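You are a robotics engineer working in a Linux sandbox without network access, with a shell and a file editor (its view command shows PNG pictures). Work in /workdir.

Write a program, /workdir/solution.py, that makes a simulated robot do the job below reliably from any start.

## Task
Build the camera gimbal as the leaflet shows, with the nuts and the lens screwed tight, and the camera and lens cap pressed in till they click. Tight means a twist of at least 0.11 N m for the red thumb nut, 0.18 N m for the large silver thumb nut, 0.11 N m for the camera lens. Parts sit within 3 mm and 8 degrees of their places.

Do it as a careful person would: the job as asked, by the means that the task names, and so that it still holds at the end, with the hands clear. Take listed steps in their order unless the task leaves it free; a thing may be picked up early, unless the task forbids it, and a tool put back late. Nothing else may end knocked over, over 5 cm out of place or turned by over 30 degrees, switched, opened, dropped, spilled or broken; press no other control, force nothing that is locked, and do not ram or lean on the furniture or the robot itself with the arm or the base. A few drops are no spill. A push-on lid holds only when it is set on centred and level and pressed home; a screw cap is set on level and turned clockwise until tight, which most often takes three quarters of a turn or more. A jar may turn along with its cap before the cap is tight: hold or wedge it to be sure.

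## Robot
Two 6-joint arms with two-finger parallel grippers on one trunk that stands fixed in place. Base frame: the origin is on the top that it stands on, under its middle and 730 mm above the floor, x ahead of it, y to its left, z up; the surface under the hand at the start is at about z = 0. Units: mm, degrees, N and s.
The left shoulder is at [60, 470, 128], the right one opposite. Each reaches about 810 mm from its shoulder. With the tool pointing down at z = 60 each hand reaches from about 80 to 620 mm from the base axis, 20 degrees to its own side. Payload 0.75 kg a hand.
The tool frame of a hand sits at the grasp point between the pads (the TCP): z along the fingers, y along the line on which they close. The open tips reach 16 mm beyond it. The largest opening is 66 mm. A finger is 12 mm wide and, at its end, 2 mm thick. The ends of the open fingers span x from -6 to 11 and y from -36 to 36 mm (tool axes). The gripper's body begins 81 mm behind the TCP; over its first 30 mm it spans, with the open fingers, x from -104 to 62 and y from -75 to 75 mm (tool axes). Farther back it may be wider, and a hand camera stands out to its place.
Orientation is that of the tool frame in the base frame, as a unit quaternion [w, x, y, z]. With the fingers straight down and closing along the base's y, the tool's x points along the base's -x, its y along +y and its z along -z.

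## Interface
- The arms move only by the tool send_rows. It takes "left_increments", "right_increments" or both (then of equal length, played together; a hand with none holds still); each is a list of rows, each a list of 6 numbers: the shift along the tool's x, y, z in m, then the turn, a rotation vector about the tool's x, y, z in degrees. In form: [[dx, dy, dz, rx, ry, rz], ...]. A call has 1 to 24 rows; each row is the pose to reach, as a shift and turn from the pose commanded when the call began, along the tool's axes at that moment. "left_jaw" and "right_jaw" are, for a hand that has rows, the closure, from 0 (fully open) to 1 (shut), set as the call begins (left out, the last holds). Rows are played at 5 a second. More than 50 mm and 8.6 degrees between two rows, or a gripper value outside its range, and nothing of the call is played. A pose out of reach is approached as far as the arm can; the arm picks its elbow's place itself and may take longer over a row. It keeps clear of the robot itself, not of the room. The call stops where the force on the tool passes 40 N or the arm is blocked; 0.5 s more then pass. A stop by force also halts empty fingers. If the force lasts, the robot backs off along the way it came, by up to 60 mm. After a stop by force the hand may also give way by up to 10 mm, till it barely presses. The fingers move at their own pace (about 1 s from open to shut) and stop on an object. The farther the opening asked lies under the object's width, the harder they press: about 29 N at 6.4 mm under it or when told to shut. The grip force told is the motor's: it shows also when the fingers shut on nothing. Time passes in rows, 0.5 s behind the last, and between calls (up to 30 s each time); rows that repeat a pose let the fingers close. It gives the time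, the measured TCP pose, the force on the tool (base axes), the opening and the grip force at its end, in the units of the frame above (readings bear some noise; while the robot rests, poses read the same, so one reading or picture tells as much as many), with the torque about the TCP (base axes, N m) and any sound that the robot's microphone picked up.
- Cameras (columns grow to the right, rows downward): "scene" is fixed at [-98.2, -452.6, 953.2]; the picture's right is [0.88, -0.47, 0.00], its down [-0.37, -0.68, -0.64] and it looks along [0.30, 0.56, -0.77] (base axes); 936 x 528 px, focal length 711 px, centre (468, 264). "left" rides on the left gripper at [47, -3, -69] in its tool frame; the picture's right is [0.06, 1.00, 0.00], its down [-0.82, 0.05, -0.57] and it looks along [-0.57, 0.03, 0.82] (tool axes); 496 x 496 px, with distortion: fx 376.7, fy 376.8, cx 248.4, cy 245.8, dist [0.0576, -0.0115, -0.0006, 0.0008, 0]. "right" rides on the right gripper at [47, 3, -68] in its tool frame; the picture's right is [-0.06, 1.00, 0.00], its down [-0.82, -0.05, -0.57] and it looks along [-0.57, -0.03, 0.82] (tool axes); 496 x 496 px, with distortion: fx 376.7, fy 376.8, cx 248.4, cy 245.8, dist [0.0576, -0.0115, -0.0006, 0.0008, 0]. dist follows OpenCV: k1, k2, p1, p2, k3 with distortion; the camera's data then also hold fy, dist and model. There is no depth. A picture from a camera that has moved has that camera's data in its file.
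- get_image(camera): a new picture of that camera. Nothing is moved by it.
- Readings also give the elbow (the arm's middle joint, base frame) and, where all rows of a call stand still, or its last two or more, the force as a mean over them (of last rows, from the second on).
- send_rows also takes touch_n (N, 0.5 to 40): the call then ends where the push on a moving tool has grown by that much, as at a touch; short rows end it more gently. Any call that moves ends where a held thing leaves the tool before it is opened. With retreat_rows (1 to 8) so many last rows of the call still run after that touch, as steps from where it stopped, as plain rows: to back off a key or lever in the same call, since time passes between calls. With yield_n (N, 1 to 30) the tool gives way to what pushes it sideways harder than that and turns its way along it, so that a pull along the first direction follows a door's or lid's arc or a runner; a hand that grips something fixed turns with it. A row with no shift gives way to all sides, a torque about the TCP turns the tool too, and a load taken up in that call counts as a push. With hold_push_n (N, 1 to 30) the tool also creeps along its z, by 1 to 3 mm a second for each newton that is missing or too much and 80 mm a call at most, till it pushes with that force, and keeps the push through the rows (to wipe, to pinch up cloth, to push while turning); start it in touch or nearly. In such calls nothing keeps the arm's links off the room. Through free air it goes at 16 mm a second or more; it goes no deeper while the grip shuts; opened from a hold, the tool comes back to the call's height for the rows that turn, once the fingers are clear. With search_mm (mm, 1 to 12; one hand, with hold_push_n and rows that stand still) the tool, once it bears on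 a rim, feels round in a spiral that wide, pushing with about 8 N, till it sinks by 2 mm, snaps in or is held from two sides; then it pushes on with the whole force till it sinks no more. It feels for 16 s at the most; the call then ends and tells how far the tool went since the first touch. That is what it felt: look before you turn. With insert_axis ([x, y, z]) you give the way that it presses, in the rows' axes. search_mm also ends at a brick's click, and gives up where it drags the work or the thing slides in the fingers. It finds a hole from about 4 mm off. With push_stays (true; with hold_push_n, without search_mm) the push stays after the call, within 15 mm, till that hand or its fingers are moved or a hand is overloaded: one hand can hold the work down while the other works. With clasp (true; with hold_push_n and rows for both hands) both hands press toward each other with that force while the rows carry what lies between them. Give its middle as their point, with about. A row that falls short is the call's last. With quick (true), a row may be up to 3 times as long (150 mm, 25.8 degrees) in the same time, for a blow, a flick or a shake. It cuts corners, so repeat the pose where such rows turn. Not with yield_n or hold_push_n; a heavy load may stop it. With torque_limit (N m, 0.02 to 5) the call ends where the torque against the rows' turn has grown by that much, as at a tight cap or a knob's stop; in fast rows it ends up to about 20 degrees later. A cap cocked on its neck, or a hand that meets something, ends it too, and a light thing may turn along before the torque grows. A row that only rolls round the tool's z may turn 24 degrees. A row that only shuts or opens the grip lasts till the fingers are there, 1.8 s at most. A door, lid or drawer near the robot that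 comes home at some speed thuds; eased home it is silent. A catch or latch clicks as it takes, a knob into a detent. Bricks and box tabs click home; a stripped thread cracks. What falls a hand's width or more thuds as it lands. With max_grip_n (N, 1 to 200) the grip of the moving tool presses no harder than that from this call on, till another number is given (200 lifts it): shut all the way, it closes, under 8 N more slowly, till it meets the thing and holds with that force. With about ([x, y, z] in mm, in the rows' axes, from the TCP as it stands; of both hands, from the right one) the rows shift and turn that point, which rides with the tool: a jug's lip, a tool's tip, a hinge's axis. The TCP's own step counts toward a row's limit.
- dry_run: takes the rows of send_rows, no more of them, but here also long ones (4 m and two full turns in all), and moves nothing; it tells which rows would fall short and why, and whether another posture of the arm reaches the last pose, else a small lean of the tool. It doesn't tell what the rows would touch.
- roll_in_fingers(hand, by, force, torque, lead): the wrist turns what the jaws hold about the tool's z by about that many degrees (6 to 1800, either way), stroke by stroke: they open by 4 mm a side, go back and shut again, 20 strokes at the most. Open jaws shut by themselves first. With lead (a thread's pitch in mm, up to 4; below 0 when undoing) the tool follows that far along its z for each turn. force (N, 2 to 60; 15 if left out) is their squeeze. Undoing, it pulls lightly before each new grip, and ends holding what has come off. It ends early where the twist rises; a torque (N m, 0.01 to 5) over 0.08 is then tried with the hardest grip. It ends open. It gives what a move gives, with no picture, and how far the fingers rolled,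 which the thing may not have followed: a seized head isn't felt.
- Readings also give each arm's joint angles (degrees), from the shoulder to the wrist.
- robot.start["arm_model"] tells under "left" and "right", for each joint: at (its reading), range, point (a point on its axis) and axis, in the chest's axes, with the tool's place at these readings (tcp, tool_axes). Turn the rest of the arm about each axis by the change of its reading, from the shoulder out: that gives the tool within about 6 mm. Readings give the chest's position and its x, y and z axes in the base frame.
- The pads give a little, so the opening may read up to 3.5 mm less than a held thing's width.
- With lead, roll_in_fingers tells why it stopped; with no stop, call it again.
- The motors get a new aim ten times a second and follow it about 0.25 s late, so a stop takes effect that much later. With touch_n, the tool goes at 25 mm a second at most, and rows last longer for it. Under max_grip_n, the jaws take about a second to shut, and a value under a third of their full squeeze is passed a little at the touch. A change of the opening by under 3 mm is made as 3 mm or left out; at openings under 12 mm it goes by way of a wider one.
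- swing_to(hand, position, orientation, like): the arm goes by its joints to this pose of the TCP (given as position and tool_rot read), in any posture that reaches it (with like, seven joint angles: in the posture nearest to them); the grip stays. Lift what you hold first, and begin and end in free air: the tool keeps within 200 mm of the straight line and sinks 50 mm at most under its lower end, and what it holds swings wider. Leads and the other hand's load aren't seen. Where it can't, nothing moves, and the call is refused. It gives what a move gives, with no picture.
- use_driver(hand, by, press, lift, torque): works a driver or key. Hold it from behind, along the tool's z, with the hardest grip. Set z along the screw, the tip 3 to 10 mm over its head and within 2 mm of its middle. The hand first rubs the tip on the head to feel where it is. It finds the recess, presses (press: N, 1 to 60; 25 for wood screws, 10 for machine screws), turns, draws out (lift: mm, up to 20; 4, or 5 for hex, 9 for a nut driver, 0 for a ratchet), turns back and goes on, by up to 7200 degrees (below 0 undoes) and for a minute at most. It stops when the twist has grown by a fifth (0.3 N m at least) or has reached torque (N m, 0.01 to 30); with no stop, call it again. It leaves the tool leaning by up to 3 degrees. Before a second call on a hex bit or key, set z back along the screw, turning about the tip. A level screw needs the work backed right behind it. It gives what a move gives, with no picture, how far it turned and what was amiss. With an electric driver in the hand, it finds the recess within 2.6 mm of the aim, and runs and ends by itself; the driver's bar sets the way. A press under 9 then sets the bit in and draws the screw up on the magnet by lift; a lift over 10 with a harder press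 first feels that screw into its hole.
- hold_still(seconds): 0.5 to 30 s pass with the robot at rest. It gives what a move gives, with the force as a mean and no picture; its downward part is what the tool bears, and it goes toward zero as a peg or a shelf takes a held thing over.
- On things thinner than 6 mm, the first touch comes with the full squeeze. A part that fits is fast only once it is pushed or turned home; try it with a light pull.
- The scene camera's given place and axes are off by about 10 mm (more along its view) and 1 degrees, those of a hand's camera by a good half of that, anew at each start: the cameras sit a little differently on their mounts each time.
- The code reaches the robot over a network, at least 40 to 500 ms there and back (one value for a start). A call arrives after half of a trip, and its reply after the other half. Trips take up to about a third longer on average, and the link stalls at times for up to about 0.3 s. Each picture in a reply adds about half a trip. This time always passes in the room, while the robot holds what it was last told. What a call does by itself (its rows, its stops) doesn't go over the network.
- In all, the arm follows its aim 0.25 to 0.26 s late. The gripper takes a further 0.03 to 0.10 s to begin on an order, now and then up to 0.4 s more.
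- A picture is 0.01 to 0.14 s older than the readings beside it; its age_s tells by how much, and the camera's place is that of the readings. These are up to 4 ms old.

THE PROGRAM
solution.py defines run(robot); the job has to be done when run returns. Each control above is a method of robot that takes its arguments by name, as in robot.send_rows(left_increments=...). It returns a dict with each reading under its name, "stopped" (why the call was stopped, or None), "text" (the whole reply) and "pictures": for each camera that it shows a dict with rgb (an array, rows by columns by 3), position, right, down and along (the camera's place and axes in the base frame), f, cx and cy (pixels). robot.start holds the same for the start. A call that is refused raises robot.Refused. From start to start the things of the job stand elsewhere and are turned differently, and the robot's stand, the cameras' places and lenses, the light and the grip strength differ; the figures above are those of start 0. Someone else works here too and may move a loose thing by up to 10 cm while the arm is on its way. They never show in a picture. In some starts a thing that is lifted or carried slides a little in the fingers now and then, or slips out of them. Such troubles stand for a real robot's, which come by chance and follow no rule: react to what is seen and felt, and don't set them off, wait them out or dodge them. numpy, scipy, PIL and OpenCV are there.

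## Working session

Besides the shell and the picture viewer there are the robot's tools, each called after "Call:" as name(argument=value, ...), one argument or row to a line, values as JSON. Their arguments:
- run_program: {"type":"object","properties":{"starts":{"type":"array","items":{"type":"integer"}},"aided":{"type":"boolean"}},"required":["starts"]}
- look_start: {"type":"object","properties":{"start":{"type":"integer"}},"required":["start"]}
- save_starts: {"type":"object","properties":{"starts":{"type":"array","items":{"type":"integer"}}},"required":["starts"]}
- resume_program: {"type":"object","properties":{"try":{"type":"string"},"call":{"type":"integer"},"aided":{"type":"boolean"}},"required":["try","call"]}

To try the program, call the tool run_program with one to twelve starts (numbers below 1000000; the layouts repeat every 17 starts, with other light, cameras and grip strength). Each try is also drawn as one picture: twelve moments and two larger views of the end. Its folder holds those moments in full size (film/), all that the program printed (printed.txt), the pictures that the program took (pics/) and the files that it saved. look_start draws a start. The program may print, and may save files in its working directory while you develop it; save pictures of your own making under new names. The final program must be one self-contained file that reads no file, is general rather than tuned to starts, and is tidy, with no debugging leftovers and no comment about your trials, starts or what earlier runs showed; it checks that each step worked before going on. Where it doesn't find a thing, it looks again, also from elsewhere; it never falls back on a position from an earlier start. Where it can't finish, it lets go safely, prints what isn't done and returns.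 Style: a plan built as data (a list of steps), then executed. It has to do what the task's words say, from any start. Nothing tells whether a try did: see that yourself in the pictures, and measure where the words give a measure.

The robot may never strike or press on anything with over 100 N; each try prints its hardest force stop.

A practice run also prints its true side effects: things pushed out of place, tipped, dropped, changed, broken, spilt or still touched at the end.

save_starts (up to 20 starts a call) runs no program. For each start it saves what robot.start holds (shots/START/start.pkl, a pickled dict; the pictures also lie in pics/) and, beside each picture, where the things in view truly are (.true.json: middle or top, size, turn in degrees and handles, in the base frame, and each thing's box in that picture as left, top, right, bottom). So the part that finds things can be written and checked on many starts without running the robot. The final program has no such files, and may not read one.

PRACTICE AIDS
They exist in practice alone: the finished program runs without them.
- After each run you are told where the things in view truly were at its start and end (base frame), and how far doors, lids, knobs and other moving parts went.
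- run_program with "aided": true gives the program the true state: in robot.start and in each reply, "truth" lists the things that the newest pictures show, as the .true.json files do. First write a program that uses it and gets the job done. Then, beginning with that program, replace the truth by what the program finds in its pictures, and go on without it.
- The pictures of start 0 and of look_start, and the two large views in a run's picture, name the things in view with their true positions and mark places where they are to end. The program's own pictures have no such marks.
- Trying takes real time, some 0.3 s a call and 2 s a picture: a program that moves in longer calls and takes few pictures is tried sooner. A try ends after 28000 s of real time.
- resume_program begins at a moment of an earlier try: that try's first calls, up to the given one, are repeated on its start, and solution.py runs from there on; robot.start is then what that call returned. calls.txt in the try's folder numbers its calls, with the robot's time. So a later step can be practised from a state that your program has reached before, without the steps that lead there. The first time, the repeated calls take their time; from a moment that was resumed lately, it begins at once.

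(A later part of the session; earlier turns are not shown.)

```bash
cd /workdir && cat src/40_arm.py src/50_bench.py
```

```text
# ---------------------------------------------------------------- the arms

LOWEST_JOINTS = np.array([-165, -60, 24, -60, 10, -165])
HIGHEST_JOINTS = np.array([165, 62, 160, 60, 118, 165])
FARTHEST_INWARD = 73.5
ELBOW_ROOM = 65.0  # how far the elbow may stick out sideways
ROW_UNITS = np.array([1e-3, 1e-3, 1e-3, 1, 1, 1])
STIFFNESS = 4900.0  # N mm per degree, at shoulder and elbow
GENTLE = 16  # N, a touch that stands out from the joints' friction


class Setback(Exception):
    """Something did not go as it should; the step can be tried again."""


class Arm:
    """One arm: its readings, its calibration, and moves that allow for its soft, sticky joints.

    errors holds the joints' zero offsets, the shoulder's shift, the camera's shift and turn, and
    the shoulder's tilt.
    """

    def __init__(self, robot, side):
        start = robot.start
        self.robot, self.side, self.sign = robot, side, 1 if side == "left" else -1
        self.shoulder = np.array([60.0, 470.0 * self.sign, 0.0]) + start["chest position"]
        picture = start["pictures"][side]
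        axes = np.array([picture["right"], picture["down"], picture["along"]]).T
        self.camera_turn = nearest_rotation(np.array(start["arm_model"][side]["tool_axes"]) @ axes)
        self.set_errors(np.zeros(17))
        self.mat = None
        self.held = self.hold = self.grip = self.source = None
        self.clicked = False
        self.read(start)
        self.aim, self.way, self.adrift = self.joints, np.zeros(6), True

    def read(self, reply):
        w, x, y, z = reply[self.side + "_tool_rot"]
        told = pose(reply[self.side + "_position"], Rotation.from_quat([x, y, z, w]).as_matrix())
        self.joints, self.opening = joints_for(told, self.shoulder), reply[self.side + "_width"]
        self.push = reply.get(self.side + "_mean force", reply[self.side + "_force"])[2]
        self.twist = reply[self.side + "_moment"][2]
        self.clicked |= any(sound in str(reply.get("heard")) for sound in ("snap", "click"))
        return reply

    def set_errors(self, errors):
        self.errors = errors.copy()
        self.stand = pose(self.shoulder + errors[6:9], turn((*errors[15:], 0)))
        self.mount = pose(np.array([47, -3 * self.sign, -68.5]) + errors[9:12], self.camera_turn @ turn(errors[12:15]))

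    def tool_at(self, joints):
        return self.stand @ forward(joints + self.errors[:6], 0)

    @property
    def tool(self):
        return self.tool_at(self.joints)

    def joints_to(self, tool):
        return joints_for(inverse(self.stand) @ tool, 0) - self.errors[:6]

    def allows(self, joints, slack=0):
        """Whether the joints are well within their ranges, with the elbow in and the hand off its own stand."""
        elbow = rot_z(joints[0]) @ rot_y(joints[1]) @ [0, 0, UPPER_ARM[2]]
        return (np.all((joints > LOWEST_JOINTS - slack) & (joints < HIGHEST_JOINTS + slack))
                and -self.sign * joints[0] < FARTHEST_INWARD + slack / 2
                and (joints[1] > 0 or self.sign * elbow[1] < ELBOW_ROOM + 2 * slack)
                and self.bearing(forward(joints, self.shoulder)[:3, 3])[0] > 120 + min(60, 0.9 * abs(joints[5])) - slack)

    def can_follow(self, path):
        """Asks the robot whether it could take its joints along a path."""
        origin = forward(self.aim, self.shoulder)
        steps = [difference(origin, forward(joints + self.lead(joints), self.shoulder)) for joints in path]
        rows = (np.array(list(unwound(steps))) * ROW_UNITS)[::-(len(path) // 24 + 1)][::-1]
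        try:
            return "fall short" not in self.robot.dry_run(**{self.side + "_increments": rows.tolist()})["text"]
        except self.robot.Refused:
            return False

    def imagine(self, tool, part, hold, grip):
        """The arm as it would be at a pose, holding a part."""
        other = copy.copy(self)
        other.joints, other.opening = self.joints_to(tool), grip.width
        other.held, other.hold, other.grip = part, hold, grip
        return other

    def bearing(self, point):
        """Distance and direction of a point from the shoulder, seen from above."""
        x, y = np.asarray(point)[:2] - self.shoulder[:2]
        return math.hypot(x, y), math.degrees(math.atan2(y, x))

    def look(self):
        return View(self, self.robot.get_image(camera=self.side)["pictures"][self.side])

    def lead(self, joints):
        """How far the aim must lie beyond the joints, against gravity and against friction."""
        reach = self.bearing(forward(joints, self.shoulder)[:3, 3])[0]
        sag = np.array([0, 0.05 - 0.003 * reach, -0.3, 0, 0, 0])
        return sag + self.way * [0.12, 0.45 + 0.0012 * reach, 0.35, 0.17, 0.22, 0.12]

    def send(self, rows, opening=None, **options):
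        """One call of rows (mm and degrees, along the commanded tool's axes)."""
        options[self.side + "_increments"] = (np.array(rows, float) * ROW_UNITS).tolist()
        if opening is not None:
            options[self.side + "_jaw"] = float(np.clip(1 - opening / FULL_OPENING, 0, 1))
        reply = self.read(self.robot.send_rows(**options))
        if reply["stopped"]:
            self.aim, self.way, self.adrift = self.joints, np.zeros(6), True
        else:
            self.aim = joints_for(forward(self.aim, self.shoulder) @ nudge(np.array(rows[-1], float)), self.shoulder)
        return reply

    def follow(self, path, **options):
        """Takes the joints along a path; tells why it was stopped, if it was."""
        self.rebase()
        aims, last, last_aim = [], self.joints, self.aim
        for joints in path:
            self.way = np.where(abs(joints - last) > 0.03, np.sign(joints - last), self.way)
            aim = joints + self.lead(joints)
            step = difference(forward(last_aim, self.shoulder), forward(aim, self.shoulder))
            count = int(max(np.linalg.norm(step[:3]) / 45, np.linalg.norm(step[3:]) / 8)) + 1
            aims += list(np.linspace(last_aim, aim, count + 1)[1:])
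            last, last_aim = joints, aim
        aims.append(last_aim)
        for first in range(0, len(aims), 24):
            reply = self.aim_at(aims[first:first + 24], **options)
            if reply["stopped"]:
                return reply["stopped"]
        return None

    def line_to(self, tool, pace=12.0):
        """The joints' path on which the tool goes straight to a pose."""
        start = self.tool
        step = difference(start, tool)
        count = int(max(np.linalg.norm(step[:3]) / pace, np.linalg.norm(step[3:]) / 6)) + 1
        return [self.joints_to(start @ nudge(step * k / count)) for k in range(1, count + 1)]

    def slide(self, tool, pace=12.0, **options):
        return self.follow(self.line_to(tool, pace), **options)

    def settle(self, tool, point=TIPS, within=0.45):
        """Corrects the joints until, left to rest, they put a point of the tool where that pose has it."""
        self.rebase()
        goal, trim = self.joints_to(tool), np.zeros(6)
        for attempt in range(20):
            target = self.joints + self.correction(goal, point)
            self.way = np.where(abs(target - self.joints) > 0.03, np.sign(target - self.joints), 0)
            beyond = target + self.lead(target) + trim * abs(self.way)
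            self.way = np.zeros(6)
            self.aim_at([beyond] * 3 + [target + self.lead(target)] * 2)
            trim = (trim + 0.4 * (target - self.joints)).clip(-1.5, 1.5)
            miss = apply(self.tool, point) - apply(tool, point)
            tilt = np.linalg.norm(difference(self.tool, tool)[3:])
            if max(np.hypot(*miss[:2]) / within, abs(miss[2]), tilt / 0.8) < 1 + attempt / 12:
                break
        return miss

    def correction(self, goal, point):
        """Far joints go to the goal; waist and elbow, the finest, make up for those that are near enough."""
        change = np.where(abs(goal - self.joints) > [0, 0.14, 0, 0.4, 0.4, 0.4], goal - self.joints, 0)
        change[[0, 2]] = 0
        place = apply(self.tool_at(self.joints + change), point)[:2]
        levers = np.array([apply(self.tool_at(self.joints + change + unit), point)[:2] - place for unit in np.eye(6)[[0, 2]]])
        needed = np.linalg.lstsq(levers.T, apply(self.tool_at(goal), point)[:2] - place, rcond=None)[0]
        change[[0, 2]] = np.where(abs(needed) * np.linalg.norm(levers, axis=1) > 0.25, needed, 0)
        return change

    def lever(self, joints):
        """How far the tool sinks for a radian of the shoulder and of the elbow."""
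        sunk = [self.tool_at(joints)[2, 3] - self.tool_at(joints + 0.1 * unit)[2, 3] for unit in np.eye(6)[1:3]]
        return np.array([0, *sunk, 0, 0, 0]) / math.radians(0.1)

    def shoulder_step(self, joints, depth):
        return np.array([0, math.degrees(depth / self.lever(joints)[1]), 0, 0, 0, 0])

    def aim_at(self, aims, **options):
        origin = forward(self.aim, self.shoulder)
        return self.send([difference(origin, forward(aim, self.shoulder)) for aim in aims], **options)

    def dip(self, depth):
        """Lowers the tool by the shoulder alone, while the other joints rest; gives how far it went."""
        before, self.way = self.tool[2, 3], np.array([0, 1, 0, 0, 0, 0])
        edge = self.joints + self.lead(self.joints)
        self.aim_at(edge + np.outer([0, 0.33, 0.67, 1, 1], self.shoulder_step(self.joints, depth)))
        return before - self.tool[2, 3]

    def bear_down(self, force):
        """Presses straight down with about that force, or sinks some millimetres where nothing resists."""
        self.way = np.array([0, 1, 0, 0, 0, 0])
        beyond = np.outer([0.33, 0.67, 1, 1, 1], force * self.lever(self.joints) / STIFFNESS)
        return self.aim_at(self.joints + self.lead(self.joints) + beyond)

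    def set_jaws(self, opening, force=FULL_SQUEEZE):
        return self.send([np.zeros(6)] * 2, opening, max_grip_n=force)

    def feel_down(self, force):
        """Sinks until something bears that force, beyond the joints' friction; tells whether anything did."""
        needed = max(4.5, 0.8 * force)
        for _ in range(12):
            before = self.tool[2, 3]
            self.bear_down(force)
            if before - self.tool[2, 3] < 0.4:
                if self.push > needed:
                    return True
                force += 2.5
        return False

    def relax(self):
        """Stops pushing and twisting."""
        self.way = np.zeros(6)
        self.aim_at([self.joints + self.lead(self.joints)] * 2)

    def wiggle(self, radius=0.8):
        """Stirs the wrist in a small spiral."""
        turns = np.arange(1, 23) / 22
        circle = radius * np.minimum(1, 0.35 + turns) * np.exp(6j * np.pi * turns)
        self.aim_at([self.aim + [0, 0, 0, c.real, c.imag, 0] for c in circle] + [self.aim] * 2)

    def spin(self, roll, pace=23, wait=0, **options):
        """Turns the last joint alone, after some rows of waiting."""
        rolls = np.linspace(self.aim[5], roll, int(abs(roll - self.aim[5]) / pace) + 2)
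        return self.aim_at([[*self.aim[:5], angle] for angle in [*[rolls[0]] * wait, *rolls[1:], roll]], **options)

    def rebase(self):
        """Makes the aim known again, as a stop leaves it only roughly so."""
        if self.adrift:
            aim = self.joints + self.lead(self.joints)
            told = forward(aim, self.shoulder)
            x, y, z, w = Rotation.from_matrix(told[:3, :3]).as_quat().tolist()
            with contextlib.suppress(self.robot.Refused):
                reply = self.robot.swing_to(hand=self.side, position=told[:3, 3].tolist(), orientation=[w, x, y, z])
                self.aim, self.adrift = aim, bool(self.read(reply)["stopped"])


# ---------------------------------------------------------------- keeping clear of things

CELL = 6.0
CELLS = np.stack(np.meshgrid(np.arange(0, 750, CELL), np.arange(-690, 690, CELL), [0.0], indexing="ij"), axis=-1)[:, :, 0]
POLE = lathe([(58, 0), (58, 60), (42, 120), (42, 420)], facets=16)


def cell_of(points):
    index = np.round((np.asarray(points)[..., :2] - CELLS[0, 0, :2]) / CELL).astype(int)
    return tuple(np.moveaxis(index.clip(0, np.array(CELLS.shape[:2]) - 1), -1, 0))


def footprint(part):
    """The cells under a part."""
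    corners = np.array(cell_of(apply(part.frame, part.kind.hull.corners))[::-1], np.int32).T
    return cv2.fillConvexPoly(np.zeros(CELLS.shape[:2], np.uint8), cv2.convexHull(corners), 1) > 0


class Bench:
    """What stands on the table: the parts that are found, the kinds of those that aren't, and other things."""

    def __init__(self, robot):
        self.arms = self.builder, self.helper = Arm(robot, "left"), Arm(robot, "right")
        self.gimbal, self.stack, self.last_seen, self.strays = None, {}, {}, []
        self.setbacks, self.dice = 0, np.random.default_rng(1)
        self.parts, self.missing = [], [kind for kind, count in KIT.items() for _ in range(count)]
        self.open_mat = np.zeros(CELLS.shape[:2], bool)
        self.clutter = np.zeros((0, 3))

    def add(self, part):
        self.missing.remove(part.kind.upright)
        self.parts.append(part)
        if part.kind.grips is BASE.grips:
            self.gimbal = part
        self.clutter = self.clutter[~grown(footprint(part), 3)[cell_of(self.clutter)]]

    def lose(self, part):
        self.parts.remove(part)
        self.missing.append(part.kind.upright)
        self.strays.append(part.kind.upright)
        self.last_seen[part.kind.upright] = part.middle

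    def ranked(self, options, cost):
        """The options whose cost is finite, cheapest first; setbacks stir the order, so that no mistake repeats."""
        costs = np.array([cost(option) for option in options]) + self.dice.normal(0, 1.5 * self.setbacks, len(options))
        return [options[index] for index in np.argsort(costs) if costs[index] < math.inf]

    def enter(self, name, part):
        """Notes a part as fitted to the gimbal, in the gimbal's frame; or, with None, that it is not."""
        self.stack = {key: value for key, value in {**self.stack, name: part}.items() if value}
        solids = [solid for fitted in self.stack.values() for solid in fitted.solids()]
        self.gimbal.kind = Kind("gimbal", None, 360, BASE.grips, BASE.solids + solids)

    def chart(self, views):
        """Maps where the mat is free and what else stands on it."""
        levels = np.arange(0, 300, 12.0)
        voxels = CELLS[:, :, None] + levels[:, None] * [0, 0, 1]
        carved, taken = np.zeros(voxels.shape[:3], bool), np.zeros_like(self.open_mat)
        known = [solid for part in self.parts for solid in part.solids()]
        for view in views:
            pixels, free = view.project(voxels), view.free(known)
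            near = np.linalg.norm(CELLS - view.eye, axis=2) < 2.3 * view.eye[2]
            carved |= view.lookup(free & ~grown(~view.bare, 1), pixels) & (voxels[..., 2] < view.eye[2] - 20)
            taken |= view.lookup(free & ~view.bare, pixels[:, :, 0]) & near
        under_parts = np.any([grown(footprint(part), 3) for part in self.parts], axis=0)
        under_robot = np.any([np.linalg.norm((CELLS - centre)[..., :2], axis=2) < radius
                              for centre, radius in [(0, 80)] + [(arm.shoulder, 135) for arm in self.arms]], axis=0)
        taken &= ~(carved[..., 0] | under_parts | under_robot) & (CELLS[..., 0] > 70)
        self.open_mat = (carved[..., 0] | under_parts) & ~under_robot
        # Space that is only seen against other things can't be carved. So shallow things count as low,
        # deep ones as no steeper than a leaning board, and what lies beside the mat as a wall.
        deep, run = binary_opening(taken, np.ones((22, 1))), np.zeros(taken.shape)
        for row in range(1, len(run)):
            run[row] = (run[row - 1] + CELL) * deep[row]
        filled = taken[..., None] & ~carved & (levels < np.where(deep, 25 + 2.1 * run, 75)[..., None])
        filled[:, self.open_mat.sum(axis=0) < 12] = filled[(self.open_mat.sum(axis=1) < 12) & (CELLS[:, 0, 0] > 300)] = True
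        self.clutter = voxels[filled & ~binary_erosion(filled, border_value=1)]

    def room(self, *ignored):
        """For each cell, how far the mat round it is free."""
        free = self.open_mat.copy()
        for part in self.parts:
            free &= part in ignored or ~footprint(part)
        return CELL * distance_transform_edt(free)

    def obstacles(self, *ignored):
        return np.concatenate([apply(part.frame, part.kind.cloud) for part in self.parts if part not in ignored]
                              + [POLE.samples[::2], self.clutter])

    def neighbours(self, part):
        """The solids of the other parts that may hide some of this one."""
        return [solid for other in self.parts if other not in [part] + [arm.held for arm in self.arms]
                and np.linalg.norm(other.middle - part.middle) < other.kind.radius + part.kind.radius + 50
                for solid in other.solids()]


def clearance(tool, body, obstacles):
    """The least distance between a body that rides on the tool and the things round it."""
    near = apply(inverse(tool), obstacles[(abs(obstacles - tool[:3, 3]) < 230).all(axis=1)])
    return min(solid.distance(near).min(initial=99) for solid in body)


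def body_of(arm, opening=None):
    load = [arm.held.kind.hull.moved(arm.hold)] if arm.held else []
    return fingers(arm.opening if opening is None else opening) + HOUSING + load


def joint_path(stops):
    """Joint angles in short steps through the stops."""
    path = []
    for start, end in zip(stops, stops[1:]):
        count = int((abs(end - start) / [4, 4, 5, 7, 7, 7.5]).max()) + 1
        path += list(np.linspace(start, end, count + 1)[1:]) if abs(end - start).max() > 0.01 else []
    return path or [stops[-1]]


def ways(bench, arm, tool):
    """The paths to a pose that keep clear of everything, the most direct first."""
    body, obstacles = body_of(arm), bench.obstacles(arm.held)
    corners = np.concatenate([solid.corners for solid in body])
    ends = arm.tool, tool
    gaps = [clearance(end, body, obstacles) - 2 for end in ends]

    def passable(joints):
        here = arm.tool_at(joints)
        needed = min(20, *[gap + 0.1 * distances(here[:3, 3], end[:3, 3]) for gap, end in zip(gaps, ends)])
        return arm.allows(joints, 4) and clearance(here, body, obstacles) >= needed

    bottoms = [apply(end, corners)[:, 2].min() for end in ends]
    blind = (bench.missing or not arm.held) and distances(ends[0][:3, 3], ends[1][:3, 3]) > 60
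    lowest = max(kind.height for kind in [YOKE, *bench.missing]) + 8 if blind else 25
    levels = [lowest] + [level for level in (45, 70, 100, 130, 160, 190) if level > max(lowest, min(bottoms))]
    for sector, level, reach in itertools.product(((-180, 180), (25, 55)), levels, (600, 520, 450)):
        tops = []
        for end, bottom in zip(ends, bottoms):
            distance, direction = arm.bearing(wrist_of(end))
            shift = rot_z(direction) @ [np.clip(distance, 215, reach) - distance, 0, max(0, level - bottom)]
            tops.append(arm.joints_to(pose(shift) @ end))
        in_the_open = [np.r_[-arm.sign * np.clip(-arm.sign * top[0], *sector), top[1:]] for top in tops]
        path = joint_path([arm.joints, tops[0], *in_the_open, tops[1], arm.joints_to(tool)])
        if all(map(passable, path[1:])):
            yield path


def route(bench, arm, tool, then=()):
    """A way to a pose from which the arm can go on to further poses, or None."""
    for path in itertools.islice(ways(bench, arm, tool), 0, 7, 3):
        if arm.can_follow(path + [arm.joints_to(further) for further in then]):
            return path
    return None


def travel(bench, arm, tool, **options):
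    path = route(bench, arm, tool)
    if path is None:
        raise Setback(f"no free way for the {arm.side} hand")
    stopped = arm.follow(path, **options)
    if stopped:
        raise Setback(f"the {arm.side} hand was stopped on its way: {stopped}")
```

```bash
cd /workdir && cat src/60_survey.py
```

```text
# ---------------------------------------------------------------- finding the parts

# The hand's distance, inward direction and height from the shoulder's foot; its roll, lean and bank.
SURVEY = [(290, 2, 210, 0, -12, 0), (190, 5, 210, 0, -30, 0), (330, 28, 210, 0, -12, 0),
          (200, 35, 210, 0, -15, 0), (230, 65, 210, 0, -12, 0), (390, 48, 210, 0, -12, 0),
          (350, 68, 210, 0, -12, 0), (490, 68, 190, -100, 0, -15), (470, 60, 200, -40, 0, 0),
          (460, 56, 200, 70, 0, 0), (430, 55, 200, 150, 15, 0), (390, 40, 190, 90, 0, 15),
          (340, 55, 130, 20, -15, -15), (330, 45, 130, -60, 10, 15), (380, 30, 190, -90, 0, -15),
          (380, 40, 200, -150, 20, 0), (320, 15, 130, -30, 10, 0)]
PARK = (290, 0, 210, 0, 0, 0)


def station(arm, distance, inward, height, roll, lean, bank):
    heading = rot_z(-arm.sign * inward)
    rotation = heading @ turn((arm.sign * bank, 0, 0)) @ rot_y(-lean) @ tool_rotation(arm.sign * roll)
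    return pose(arm.shoulder * [1, 1, 0] + heading @ [distance, 0, height], rotation)


def park(bench, arm):
    rest = station(arm, *PARK)
    if np.linalg.norm((arm.tool - rest)[:3, 3]) > 30:
        travel(bench, arm, rest)


def make_way_for(bench, arm):
    for other in bench.arms:
        if other is not arm:
            park(bench, other)


def tour(arm):
    """Pictures from all the stations, which lie high over everything."""
    views = []
    for place in [*SURVEY, PARK]:
        if not arm.follow(joint_path([arm.joints, arm.joints_to(station(arm, *place))]), opening=FULL_OPENING):
            arm.send([np.zeros(6)] * 2)
            views.append(arm.look())
    arm.mat = mat_colour([view.rgb for view in views])
    return views


def find_fingers(views):
    """Points on the open fingers' edges and their pixels, from the median of an arm's pictures."""
    view = copy.copy(views[0])
    view.rgb = np.median([other.rgb for other in views], axis=0).astype(np.uint8)
    view.forget()
    edges = np.concatenate([(FINGER_EDGES + [0, FULL_OPENING / 2, 0]) * [1, side, 1] for side in BOTH])
    lines = [np.linspace(a, b, 14)[1:-1] for a, b in edges]
    local = np.concatenate(lines)
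    points = apply(view.tool, local)
    tangents = np.concatenate([np.gradient(line, axis=0) for line in lines]) @ view.tool[:3, :3].T
    found = align(view, lambda motion: (apply(motion, points), tangents @ motion[:3, :3].T), view.camera,
                  np.array([8, 8, 15, 0.6, 0.6, 0.6]), grid((16, 0.7), (16, 0.7), (36, 1.5), 0, 0, 0))
    pixels = view.project(apply(found.frame, points))
    shift = (inverse(found.frame @ view.tool) @ view.camera - view.arm.mount)[:3, 3]
    view.arm.set_errors(view.arm.errors + np.r_[np.zeros(9), shift, np.zeros(5)])
    shown = view.lookup(view.valid, pixels)
    return local[shown], pixels[shown]


Sighting = namedtuple("Sighting", "kind frame quality view")
OTHER_COLOUR = 1.5


def blobs(view, free):
    """The patches that aren't mat, with their holes filled."""
    mask = cv2.morphologyEx((free & ~view.bare).astype(np.uint8), cv2.MORPH_OPEN, np.ones((3, 3), np.uint8))
    for contour in cv2.findContours(mask, cv2.RETR_EXTERNAL, cv2.CHAIN_APPROX_SIMPLE)[0]:
        if cv2.contourArea(contour) > 90:
            yield cv2.drawContours(np.zeros_like(mask), [contour], 0, 1, -1).astype(bool)


def centroid(mask):
    moments = cv2.moments(mask.astype(np.uint8))
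    return np.array([moments["m10"], moments["m01"]]) / max(moments["m00"], 1)


def off_colour(view, kind, mask):
    """How far the things in a mask are from a kind's colour, which gloss may pale; up to 1 is a match."""
    if kind.tint is None:
        return 0.0
    shades = np.linspace(kind.tint, (0.28, 0.12, kind.tint[2]), 5)[:3]
    return np.linalg.norm((view.tints[mask & ~view.bare].mean(axis=0) - shades) / [0.25, 0.2, 1.4], axis=1).min()


def strangeness(view, part, free):
    return off_colour(view, part.kind, view.silhouette(part.kind.face, part.frame) & free)


def overlay(view, kind, blob, free):
    """The standing pose in which a part covers a blob best, and how well."""
    level = np.concatenate([solid.samples[:, 2] for solid in kind.face]).mean() * 0.6
    middle = view.on_level(centroid(blob), level)
    distance = np.linalg.norm(middle - view.eye)
    rated = [(0, None)]
    if distance < 480 and 0.2 < blob.sum() / (np.pi * (kind.radius * view.focal[0] / distance)**2) < 3.2:
        for yaw in np.arange(0, kind.period or 1, 12):
            frame = pose(middle * [1, 1, 0], rot_z(yaw))
            for _ in range(2):
                shown = view.silhouette(kind.face, frame) & free
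                frame = pose(middle - view.on_level(centroid(shown), level)) @ frame if shown.any() else frame
            shown = view.silhouette(kind.face, frame) & free
            rated.append((np.count_nonzero(shown & blob) / np.count_nonzero(shown | blob), frame))
    return max(rated, key=lambda entry: entry[0])


def cover(view, part, free):
    """How much of a part's place a view shows, and how much of that is taken by something."""
    if not view.lookup(view.valid, view.project(part.middle)):
        return 0.0, 0.0
    whole = view.silhouette(part.kind.face, part.frame)
    shown = whole & free
    return shown.sum() / max(whole.sum(), 1), (shown & ~view.bare).sum() / max(shown.sum(), 1)


def stands_out(view, part, free):
    """Whether a part is well in view, fills its outline and has mat round it."""
    shown, taken = cover(view, part, free)
    whole = view.silhouette(part.kind.solids, part.frame)
    rim = grown(whole, 5) & ~grown(whole, 3) & free
    return shown > 0.7 and taken > 0.65 and rim.sum() > 20 and view.bare[rim].mean() > 0.7


def sightings(view, kinds, unsure=0.0, blockers=()):
    """The parts of these kinds that a view shows; unsure is the doubt in its height."""
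    found, free = [], view.free(blockers)
    for blob in blobs(view, free):
        rivals = []
        for kind in kinds:
            strange = off_colour(view, kind, blob)
            overlap, frame = overlay(view, kind, blob, free) if strange < 1 else (0, None)
            if overlap > 0.6:
                pitch, turned = np.linalg.norm(frame[:3, 3] - view.eye) / 150, kind.period > 0
                steps = grid((3 * pitch, pitch), (3 * pitch, pitch), 0, 0, 0, (9, 1.5) if turned else 0)
                best = max((fit(view, kind.solids, frame @ pose(rotation=rot_z(yaw)), (20, 20, unsure, 0, 0, 20 * turned),
                                steps, blockers) for yaw in range(0, kind.period or 1, 180)), key=lambda each: each.quality)
                if best.quality > FAIR_FIT + 0.05 and stands_out(view, Part(kind, best.frame), free):
                    merit = best.quality / kind.clarity * overlap * (1 - 0.3 * strange)
                    rivals.append(Sighting(kind, best.frame, merit, view))
        found += sorted(rivals, key=lambda sighting: sighting.quality)[-1:]
    view.forget()
    return found


def sightings_on_deck(bench, view, kinds):
    """The parts of these kinds that have fallen onto the gimbal's upper plate."""
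    deck = [solid for solid in bench.gimbal.solids() if solid.flat][-1]
    level = deck.corners[:, 2].max()
    blockers = [solid for part in bench.parts for solid in part.solids() if not (solid.flat and part is bench.gimbal)]
    shown = view.silhouette([deck]) & view.free(blockers)
    if shown.sum() < 3000:
        return []
    contrast, above = view.tints - np.median(view.tints[shown], axis=0), copy.copy(view)
    above.bare = view.bare | ((abs(contrast[..., :2]) < 0.3).all(axis=2) & (contrast[..., 2] < 0.45))
    above.locate(level)
    return [sighting._replace(frame=raised(sighting.frame, level), view=view)
            for sighting in sightings(above, kinds, blockers=moved(blockers, pose((0, 0, -level))))
            if deck.distance(sighting.frame[None, :3, 3] + [0, 0, level - 1])[0] < 0]


def is_gone(view, part, free):
    shown, taken = cover(view, part, free)
    return shown > 0.6 and taken < 0.3


def take_stock(bench, views, seen):
    """Enters the best attested of the sighted parts, as far as they are missing."""
    frees, rated = [view.free() for view in views], []
    for sighting in seen:
        mates = [other for other in seen if other.kind is sighting.kind
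                 and np.linalg.norm((other.frame - sighting.frame)[:3, 3]) < 10]
        nearness = [other.quality / np.linalg.norm(other.frame[:3, 3] - other.view.eye) for other in mates]
        if mates[np.argmax(nearness)] is sighting:
            part = Part(sighting.kind, sighting.frame)
            denials = sum(is_gone(view, part, free) for view, free in zip(views, frees))
            rated.append((sum(other.quality for other in mates) - denials, part))
    for support, part in sorted(rated, key=lambda entry: -entry[0]):
        if support > 0 and part.kind.upright in bench.missing and not any(part.overlaps(other) for other in bench.parts):
            bench.add(part)


ERROR_SIZES = np.array([1.3, 0.5, 0.5, 3, 3, 3, 8, 5, 3, 10, 8, 12, 0.6, 0.6, 0.6, 0.3, 0.3])


def calibrate(arms, views, seen, fingertips, tolerances, touches=()):
    """Finds the errors with which all sightings of a round part fall on one place.

    Sightings of a kind count as the same part while they are about a tolerance apart. touches
    are arms with joint angles at which their fingertips lay on the table.
    """
    seen = [sighting for sighting in seen if not sighting.kind.period]
    pixels = [s.view.project(Part(s.kind, s.frame).middle) for s in seen]
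    pairs = np.array([(i, j) for (i, a), (j, b) in itertools.combinations(enumerate(seen), 2)
                      if a.kind is b.kind and a.view is not b.view]).reshape(-1, 2).T
    firsts = [next(view for view in views if view.arm is arm) for arm in arms]

    def measure(errors):
        for arm, own in zip(arms, errors.reshape(len(arms), -1)):
            arm.set_errors(own)
        for view in views:
            view.locate()
        places = np.array([s.view.on_level(pixel, s.kind.height / 2) for s, pixel in zip(seen, pixels)])
        tips = np.concatenate([view.project(apply(view.tool, local)) - shown for view, (local, shown) in zip(firsts, fingertips)])
        heights = [4 * apply(arm.tool_at(joints), TIPS)[2] for arm, joints in touches]
        return places, np.r_[(places[pairs[0]] - places[pairs[1]])[:, :2].ravel(), tips.ravel() / 2, heights]

    errors, prior = np.concatenate([arm.errors for arm in arms]), 1 / np.tile(ERROR_SIZES, len(arms))**2
    for tolerance in tolerances:
        places, misses = measure(errors)
        slopes = np.array([measure(errors + 0.01 * unit)[1] - misses for unit in np.eye(len(errors))]) / 0.01
        rays = places - [s.view.eye for s in seen]
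        blur = ((rays**2).sum(axis=1) / rays[:, 2] / 1200)**2
        doubt = blur[pairs[0]] + blur[pairs[1]] + tolerance**2 / 4
        weights = np.exp(-(misses[:2 * len(doubt)].reshape(-1, 2)**2).sum(axis=1) / (10 * doubt))
        partners = np.bincount(pairs.ravel(), np.tile(weights, 2), len(seen)) + 1
        weights = np.repeat(4 * weights / (partners[pairs[0]] + partners[pairs[1]]) / doubt, 2)
        weights = np.r_[weights, np.full(len(misses) - len(weights), 5.0)]
        errors = errors - np.linalg.solve(slopes * weights @ slopes.T + np.diag(prior), slopes * weights @ misses + prior * errors)
    measure(errors)


def touch_table(bench, arm):
    """Joint angles at which the fingertips lie on the table, at free spots all over the arm's reach."""
    spots, touches = CELLS[bench.room() > 40], []
    for distance, inward in ((220, 35), (350, 25), (500, 25), (510, 60), (350, 60)):
        spot = spots[np.linalg.norm(spots - station(arm, distance, inward, 0, 0, 0, 0)[:3, 3], axis=1).argmin()]
        tool = pose(spot + [0, 0, TIPS[2]], tool_rotation(arm.bearing(spot)[1]))
        roomy = clearance(tool, fingers(6) + HOUSING, bench.obstacles()) > 12
        if roomy and route(bench, arm, raised(tool, 50), [tool]):
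            travel(bench, arm, raised(tool, 50), opening=6)
            if not arm.slide(raised(tool, 5), pace=8, touch_n=GENTLE) and arm.feel_down(7):
                touches.append((arm, arm.joints))
            arm.slide(raised(tool, 50))
    heights = [apply(arm.tool_at(joints), TIPS)[2] for _, joints in touches]
    return [touch for touch, height in zip(touches, heights) if abs(height - np.median([0, *heights])) < 2]


def survey(bench):
    """Calibrates the arms on the parts themselves and on the table, finds the parts and maps the rest."""
    for arm in bench.arms:
        arm.follow(joint_path([arm.joints, arm.joints_to(station(arm, *PARK))]))
    tours = [tour(arm) for arm in bench.arms]
    views, fingertips = sum(tours, []), [find_fingers(own) for own in tours]
    for view in views:
        view.locate()
    seen = [sighting for view in views for sighting in sightings(view, (BLUE, WHITE, RED, MOTOR, CAP), unsure=10)]
    calibrate(bench.arms, views, seen, fingertips, np.geomspace(30, 1, 14))
    seen = [sighting for view in views for sighting in sightings(view, KIT)]
    take_stock(bench, views, seen)
    bench.chart(views)
    calibrate(bench.arms, views, seen, fingertips, (2, 1, 1), touch_table(bench, bench.builder))
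    bench.strays += bench.missing
    round_up(bench)


def take_in(bench, view):
    """Brings the bench up to date with a picture: what has gone, what has been moved and what turns up."""
    free = view.free()
    for part in [part for part in bench.parts if is_gone(view, part, free)]:
        bench.lose(part)
    wanted = {posture for kind in bench.missing for posture in kind.postures}
    seen = sightings(view, wanted | {part.kind for part in bench.parts},
                     blockers=[solid for part in bench.parts for solid in part.solids()])
    for sighting, part in itertools.product(seen, list(bench.parts)):
        place = sighting.frame[:3, 3]
        if (part.kind is sighting.kind and part.kind not in wanted and part in bench.parts and bench.open_mat[cell_of(place)]
                and distances(part.middle, place) < 120 and cover(view, part, free)[0] < 0.6):
            bench.lose(part)
    if bench.gimbal in bench.parts:
        seen += sightings_on_deck(bench, view, wanted)
    take_stock(bench, [view], seen)


def look_round(bench, arms, near):
    """Takes in pictures of the table, first near a point and then farther afield; pauses after each."""
    places = [(arm, station(arm, distance, inward, 200, roll, lean, 0)) for arm in arms
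              for distance, lean in ((200, -20), (330, -10), (470, 0)) for inward in (5, 26, 47, 68) for roll in (0, 90, -90)]
    for arm, tool in bench.ranked(places, lambda place: distances(apply(place[1], (-50, 0, 200)), near) / 12):
        make_way_for(bench, arm)
        if arm.allows(arm.joints_to(tool)) and route(bench, arm, tool):
            travel(bench, arm, tool, opening=FULL_OPENING)
            yield take_in(bench, arm.look())


def search(bench, kind, looks=None):
    """Looks for a missing part, starting where it was last seen; tells whether it was found."""
    near, wanted = bench.last_seen.get(kind, CELLS.mean(axis=(0, 1))), bench.missing.count(kind)
    return any(bench.missing.count(kind) < wanted for _ in itertools.islice(look_round(bench, bench.arms, near), looks))


def round_up(bench):
    """Looks for the parts that have just gone missing, so that nothing gets put down on them."""
    while bench.strays:
        kind = bench.strays.pop()
        if kind in bench.missing:
            search(bench, kind, 15)
```

```bash
cd /workdir && cat src/70_handling.py
```

```text
# ---------------------------------------------------------------- picking up and putting down

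Grasp = namedtuple("Grasp", "grip yaw lean")
LEANS = (0, 15, -15, 30, -25, 42)
BEST_REACH = 340
LIFT = 30


def grasp_pose(frame, grasp):
    """The tool pose of a grasp on a part at frame. A round part lies near the wrist's roll axis."""
    rotation = tool_rotation(grasp.yaw, grasp.lean)
    tips = TIPS * [0.25 if grasp.grip.yaws is None else 1, 1, 1]
    shift = rot_z(grasp.yaw) @ [grasp.lean / 20, 0, abs(grasp.lean) / 12]
    return frame @ pose(grasp.grip.tips - rotation @ tips + shift, rotation)


def jaw_room(grip):
    return min(FULL_OPENING, grip.width + 18)


def approach_height(kind, grip):
    return max(kind.height - grip.tips[2] + 22, 40)


def backed(tool, distance):
    return tool @ pose((0, 0, -distance))


def awkwardness(arm, tool, rise, opening, obstacles):
    """How ill a pose suits, with the way to it along the fingers: inf where it can't be used."""
    tools = tool, backed(tool, rise)
    if not all(arm.allows(arm.joints_to(each)) for each in tools):
        return math.inf
    gap = min(clearance(each, fingers(opening) + HOUSING, obstacles) for each in tools)
    effort = abs(arm.joints_to(tool)[5]) / 30 + arm.bearing(tool[:3, 3])[0] / 50
    return effort - min(gap, 12) if gap > 3 else math.inf


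def grasp_options(arm, frame, grips, lean):
    heading = arm.bearing(frame[:3, 3])[1] - yaw_of(frame)
    return [Grasp(grip, yaw, lean) for grip in grips for yaw in grip.yaws or heading + np.arange(-150, 151, 15)]


def grasp_cost(arm, part, grasp, obstacles):
    return awkwardness(arm, grasp_pose(part.frame, grasp), approach_height(part.kind, grasp.grip), jaw_room(grasp.grip), obstacles)


def grasps(bench, arm, part, grips, lean):
    """The best few grasps that the arm has a way to."""
    obstacles = bench.obstacles(part)
    for grasp in bench.ranked(grasp_options(arm, part.frame, grips, lean), lambda each: grasp_cost(arm, part, each, obstacles))[:5]:
        tool = grasp_pose(part.frame, grasp)
        make_way_for(bench, arm)
        if route(bench, arm, backed(tool, approach_height(part.kind, grasp.grip)), [tool]):
            yield grasp


def can_be_righted(bench, part, obstacles):
    return part.kind is part.kind.upright or any(
        grasp_cost(arm, part, grasp, obstacles) < math.inf for arm in bench.arms
        for grasp in grasp_options(arm, part.frame, part.kind.grips, -TURNING_LEAN))


def spot(bench, view, part, doubt=8, swing=8, about=(0, 0)):
    """Updates where a standing part is from a close view, or takes it off the bench if it isn't there.

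    It may have shifted by doubt, and turned by swing about a point of its own.
    """
    pitch, turned = np.linalg.norm(part.middle - view.eye) / 125, part.kind.period > 0
    blockers, found = bench.neighbours(part) + view.load, Fit(part.frame, 0.0, 0)
    for wider, coarser in ((1, 1), (2.5, 1.5)):
        if found.quality < GOOD_FIT:
            shifts, turns = (doubt * wider, pitch * coarser), (max(swing, 6 * wider), 1.5 * coarser)
            other = fit(view, part.kind.solids, part.frame, (doubt, doubt, 0, 0, 0, swing * turned),
                        grid(shifts, shifts, 0, 0, 0, turns if turned else 0), blockers, part.frame @ pose((*about, 0)))
            found = other if other.samples > 20 and other.quality > found.quality + 0.05 else found
    least = FAIR_FIT if part.kind.radius > 15 else 0.45 * part.kind.clarity
    shown, free = Part(part.kind, standing(found.frame, part.frame[2, 3])), view.free(blockers)
    if found.quality < least or is_gone(view, shown, free) or strangeness(view, shown, free) > OTHER_COLOUR:
        bench.lose(part)
        raise Setback(f"the {part.kind.name} is not where it was")
    part.frame = shown.frame
    if part.kind.twin and part.kind.upright in bench.last_seen:
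        check_way_up(view, part, blockers)


def check_way_up(view, part, blockers):
    """Swaps the ends of a part that may have fallen, if a close view has more evidence for that."""
    rated = []
    for kind, frame in ((part.kind, part.frame), (part.kind.twin, part.frame @ pose(rotation=rot_z(180)))):
        found = fit(view, kind.solids, frame, (2, 2, 0, 0, 0, 2 * (kind.period > 0)), blockers=blockers)
        strange = strangeness(view, Part(kind, found.frame), view.free(blockers))
        rated.append(max(found.quality - FAIR_FIT, 0) * found.samples / (1 + strange**2 / 2))
    if rated[1] > 1.1 * rated[0]:
        part.kind, part.frame = kind, standing(found.frame, part.frame[2, 3])
        raise Setback(f"the {kind.name} lies the other way round")


def check_hold(view, arm):
    """Updates how the part sits in the fingers."""
    part, turned = arm.held, arm.held.kind.period > 0
    pivot = view.tool @ pose(TIPS)
    found = fit(view, part.kind.solids, view.tool @ arm.hold, (1, 0.4, 0.02, 0.05, 0.05, turned), pivot=pivot)
    if found.quality < FAIR_FIT:
        raise Setback(f"the {part.kind.name} has shifted in the fingers")
    arm.hold, part.frame = inverse(view.tool) @ found.frame, found.frame


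def grips_well(arm, grip):
    return grip.width - min(4.5, 0.6 * grip.width) < arm.opening < grip.width + 2.5


def squeeze(arm, grip):
    arm.set_jaws(0, grip.force)
    return grips_well(arm, grip)


def pick_up(bench, arm, part, grasp):
    rise, expected = approach_height(part.kind, grasp.grip), part.middle
    travel(bench, arm, backed(grasp_pose(part.frame, grasp), rise), opening=jaw_room(grasp.grip))
    spot(bench, arm.look(), part)
    if distances(part.middle, expected) > 8:
        raise Setback(f"the {part.kind.name} has been moved")
    tool = grasp_pose(part.frame, grasp)
    blocked = arm.slide(backed(tool, 1), pace=7, touch_n=GENTLE)
    if not blocked:
        arm.settle(tool, within=0.8)
    if blocked or not squeeze(arm, grasp.grip):
        bench.lose(part)
        raise Setback(f"the fingers missed the {part.kind.name}")
    hold = inverse(arm.tool) @ part.frame
    arm.held, arm.hold = part, pose((0, -apply(hold, grasp.grip.tips)[1], 0)) @ hold
    arm.grip, arm.source, arm.clicked = grasp.grip, part.frame, False
    if arm.slide(raised(arm.tool, LIFT)) or not grips_well(arm, grasp.grip):
        raise Setback(f"the {part.kind.name} could not be lifted")


def let_go(arm, rise):
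    """Opens the fingers and draws the hand back."""
    part, arm.held = arm.held, None
    part.frame = arm.tool @ arm.hold
    arm.set_jaws(min(FULL_OPENING, max(arm.opening, arm.grip.width) + 11))
    arm.slide(backed(arm.tool, rise), pace=9)


def put_down(bench, arm, frames):
    """Puts the held part down at the first of the frames that the arm has a way to."""
    part = arm.held
    tool = next((tool for tool in (frame @ inverse(arm.hold) for frame in frames)
                 if route(bench, arm, raised(tool, LIFT), [tool])), None)
    if tool is None:
        raise Setback(f"no place to put the {part.kind.name} down")
    travel(bench, arm, raised(tool, LIFT))
    arm.slide(raised(tool, 3), pace=7, touch_n=GENTLE)
    arm.feel_down(3)
    let_go(arm, approach_height(part.kind, arm.grip))
    part.frame = standing(part.frame)
    spot(bench, arm.look(), part)


def unhandiness(bench, points):
    """How far points lie outside the zone in which the builder works best."""
    offsets = points - bench.builder.shoulder
    inward = np.degrees(np.arctan2(-bench.builder.sign * offsets[..., 1], offsets[..., 0]))
    return np.maximum(abs(distances(offsets, 0) - BEST_REACH) - 60, 0) + 6 * np.maximum(abs(inward - 38) - 28, 0)


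def free_places(bench, arm, costs):
    """A few frames at which an arm can put down what it holds, cheapest first; costs is a map of the cells."""
    part, rise = arm.held, approach_height(arm.held.kind, arm.grip)
    room, obstacles = bench.room(part), bench.obstacles(part)
    wrist = apply(inverse(arm.hold), (0, 0, -HAND))
    reach = distances(CELLS, arm.shoulder)
    costs = (costs + 2 * np.maximum(reach - 540, 0) - np.minimum(room - part.kind.radius, 45)
             + bench.dice.normal(0, 4 * bench.setbacks, room.shape))
    usable = (room > 0.5 * part.kind.radius + 18) & (reach < 580 + np.hypot(*wrist[:2])) & (costs < math.inf)
    usable[1::2] = usable[:, 1::2] = False

    def best_frames(point):
        frames = [frame for frame in (pose(point, rot_z(yaw)) for yaw in range(0, 360, 20))
                  if room[cell_of(apply(frame, part.kind.cloud))].min() > 18]
        frames = bench.ranked(frames, lambda frame: awkwardness(
            arm, frame @ inverse(arm.hold), rise, arm.grip.width + 12, obstacles))
        return itertools.islice((frame for frame in frames if can_be_righted(bench, Part(part.kind, frame), obstacles)), 1)

    points = CELLS[usable][np.argsort(costs[usable])]
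    frames = itertools.chain.from_iterable(map(best_frames, [*points[:80], *points[80:1200:7]]))
    return (frame for frame in itertools.islice(frames, 6) if any(ways(bench, arm, raised(frame @ inverse(arm.hold), LIFT))))


def relay(bench, part, costs):
    """Moves a part to a cheaper place on the table, with the arm that has to lean its hand least."""
    for grips, lean, arm in itertools.product((part.kind.grips, part.kind.spare), LEANS, bench.arms):
        for grasp in grasps(bench, arm, part, grips, lean):
            if carry(bench, arm, part, grasp, costs, part.kind, np.eye(4)):
                return
    raise Setback(f"neither hand can move the {part.kind.name}")


def carry(bench, arm, part, grasp, costs, posture, tumble):
    """Takes a part and puts it down in a posture, if there is a place for it; tells whether there was."""
    tool, before = grasp_pose(part.frame, grasp), part.kind
    loaded = arm.imagine(raised(tool, LIFT), part, inverse(tool) @ part.frame @ tumble, grasp.grip)
    part.kind = posture
    place = next(free_places(bench, loaded, costs), None)
    part.kind = before
    if place is None:
        return False
    known = list(bench.parts)
    next(look_round(bench, [arm], place[:3, 3]), None)
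    if bench.parts != known:
        raise Setback("parts have been moved")
    pick_up(bench, arm, part, grasp)
    part.kind, arm.hold = posture, arm.hold @ tumble
    put_down(bench, arm, itertools.chain([place], free_places(bench, arm, costs)))
    return True


def turn_over(bench, part):
    """Gives a toppled part a quarter turn toward upright or, with no room for that, moves it into the open."""
    roomy = -bench.room(part)
    for arm in bench.arms:
        for grasp in grasps(bench, arm, part, part.kind.grips, -TURNING_LEAN):
            tumble = pose(rotation=rot_z(grasp.yaw)) @ part.kind.tumble
            if carry(bench, arm, part, grasp, unhandiness(bench, CELLS) / 3 + roomy, part.kind.righted, tumble):
                return
    relay(bench, part, np.where(distances(CELLS, part.middle) > 30, unhandiness(bench, CELLS) / 3 + roomy, math.inf))


def locate(bench, kind):
    """The handiest part of a kind; before all, one that has fallen onto the gimbal."""
    if not any(part.kind.upright is kind for part in bench.parts) and not search(bench, kind):
        raise Setback(f"the {kind.name} is nowhere to be seen")
    return min((part for part in bench.parts if part.kind.upright is kind),
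               key=lambda part: (part.frame[2, 3] < 3, unhandiness(bench, part.middle) + bench.dice.normal(0, 20 * bench.setbacks)))


def fetch(bench, kind):
    """Takes a part into the builder's upright hand, by way of handier places where need be."""
    part, costs = locate(bench, kind), unhandiness(bench, CELLS)
    for _ in range(8):
        if part.kind is not kind:
            turn_over(bench, part)
            continue
        for grasp in grasps(bench, bench.builder, part, kind.grips, 0):
            return pick_up(bench, bench.builder, part, grasp)
        elsewhere = (distances(CELLS, part.middle) > 30) & (costs <= max(costs[cell_of(part.middle)] - 30, 0))
        relay(bench, part, np.where(elsewhere, costs, math.inf))
    raise Setback(f"the {kind.name} can't be brought within reach")


def choose_site(bench, base):
    """The place at which to build: handy, clear of tall things, and with few parts to be moved away."""
    tall = np.zeros_like(bench.open_mat)
    fixed = bench.obstacles(*bench.parts)
    tall[cell_of(fixed[(fixed[:, 2] > 100) & (fixed[:, 2] < 150)])] = True
    reach, headroom = distances(CELLS, bench.builder.shoulder), CELL * distance_transform_edt(~tall)
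    costs = (abs(reach - BEST_REACH) / 2 + unhandiness(bench, CELLS)
             + 3 * sum(np.maximum(short, 0) for short in (315 - reach, 215 - headroom, 250 - CELLS[..., 0]))
             + sum((20 + part.kind.radius / 2) * in_the_way(part, CELLS) for part in bench.parts if part is not base))
    costs[bench.room(*bench.parts) < 110] = math.inf
    return CELLS[np.unravel_index(costs.argmin(), costs.shape)]


def in_the_way(part, site):
    """Whether a part lies on a site, or so far back that a leaning hand needs the site to get at it."""
    behind = max(0, 180 - part.middle[0])
    return distances(site, part.middle + [behind, 0, 0]) < 108 + part.kind.radius + 0.8 * behind


def set_up_site(bench):
    """Puts the mounting plate where the builder can work all round it."""
    base, handy = locate(bench, BASE), unhandiness(bench, CELLS)
    site = choose_site(bench, base)
    offsets = distances(CELLS, site)
    for part in [part for part in bench.parts if part is not base and in_the_way(part, site)]:
        relay(bench, part, np.where(offsets > 135 + part.kind.radius, handy, math.inf))
    for _ in range(4):
        if distances(base.middle, site) < 22:
            return
        relay(bench, base, np.where(offsets < distances(base.middle, site) - 10, 3 * offsets, math.inf))
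    raise Setback("the mounting plate can't be brought to a free place")
```

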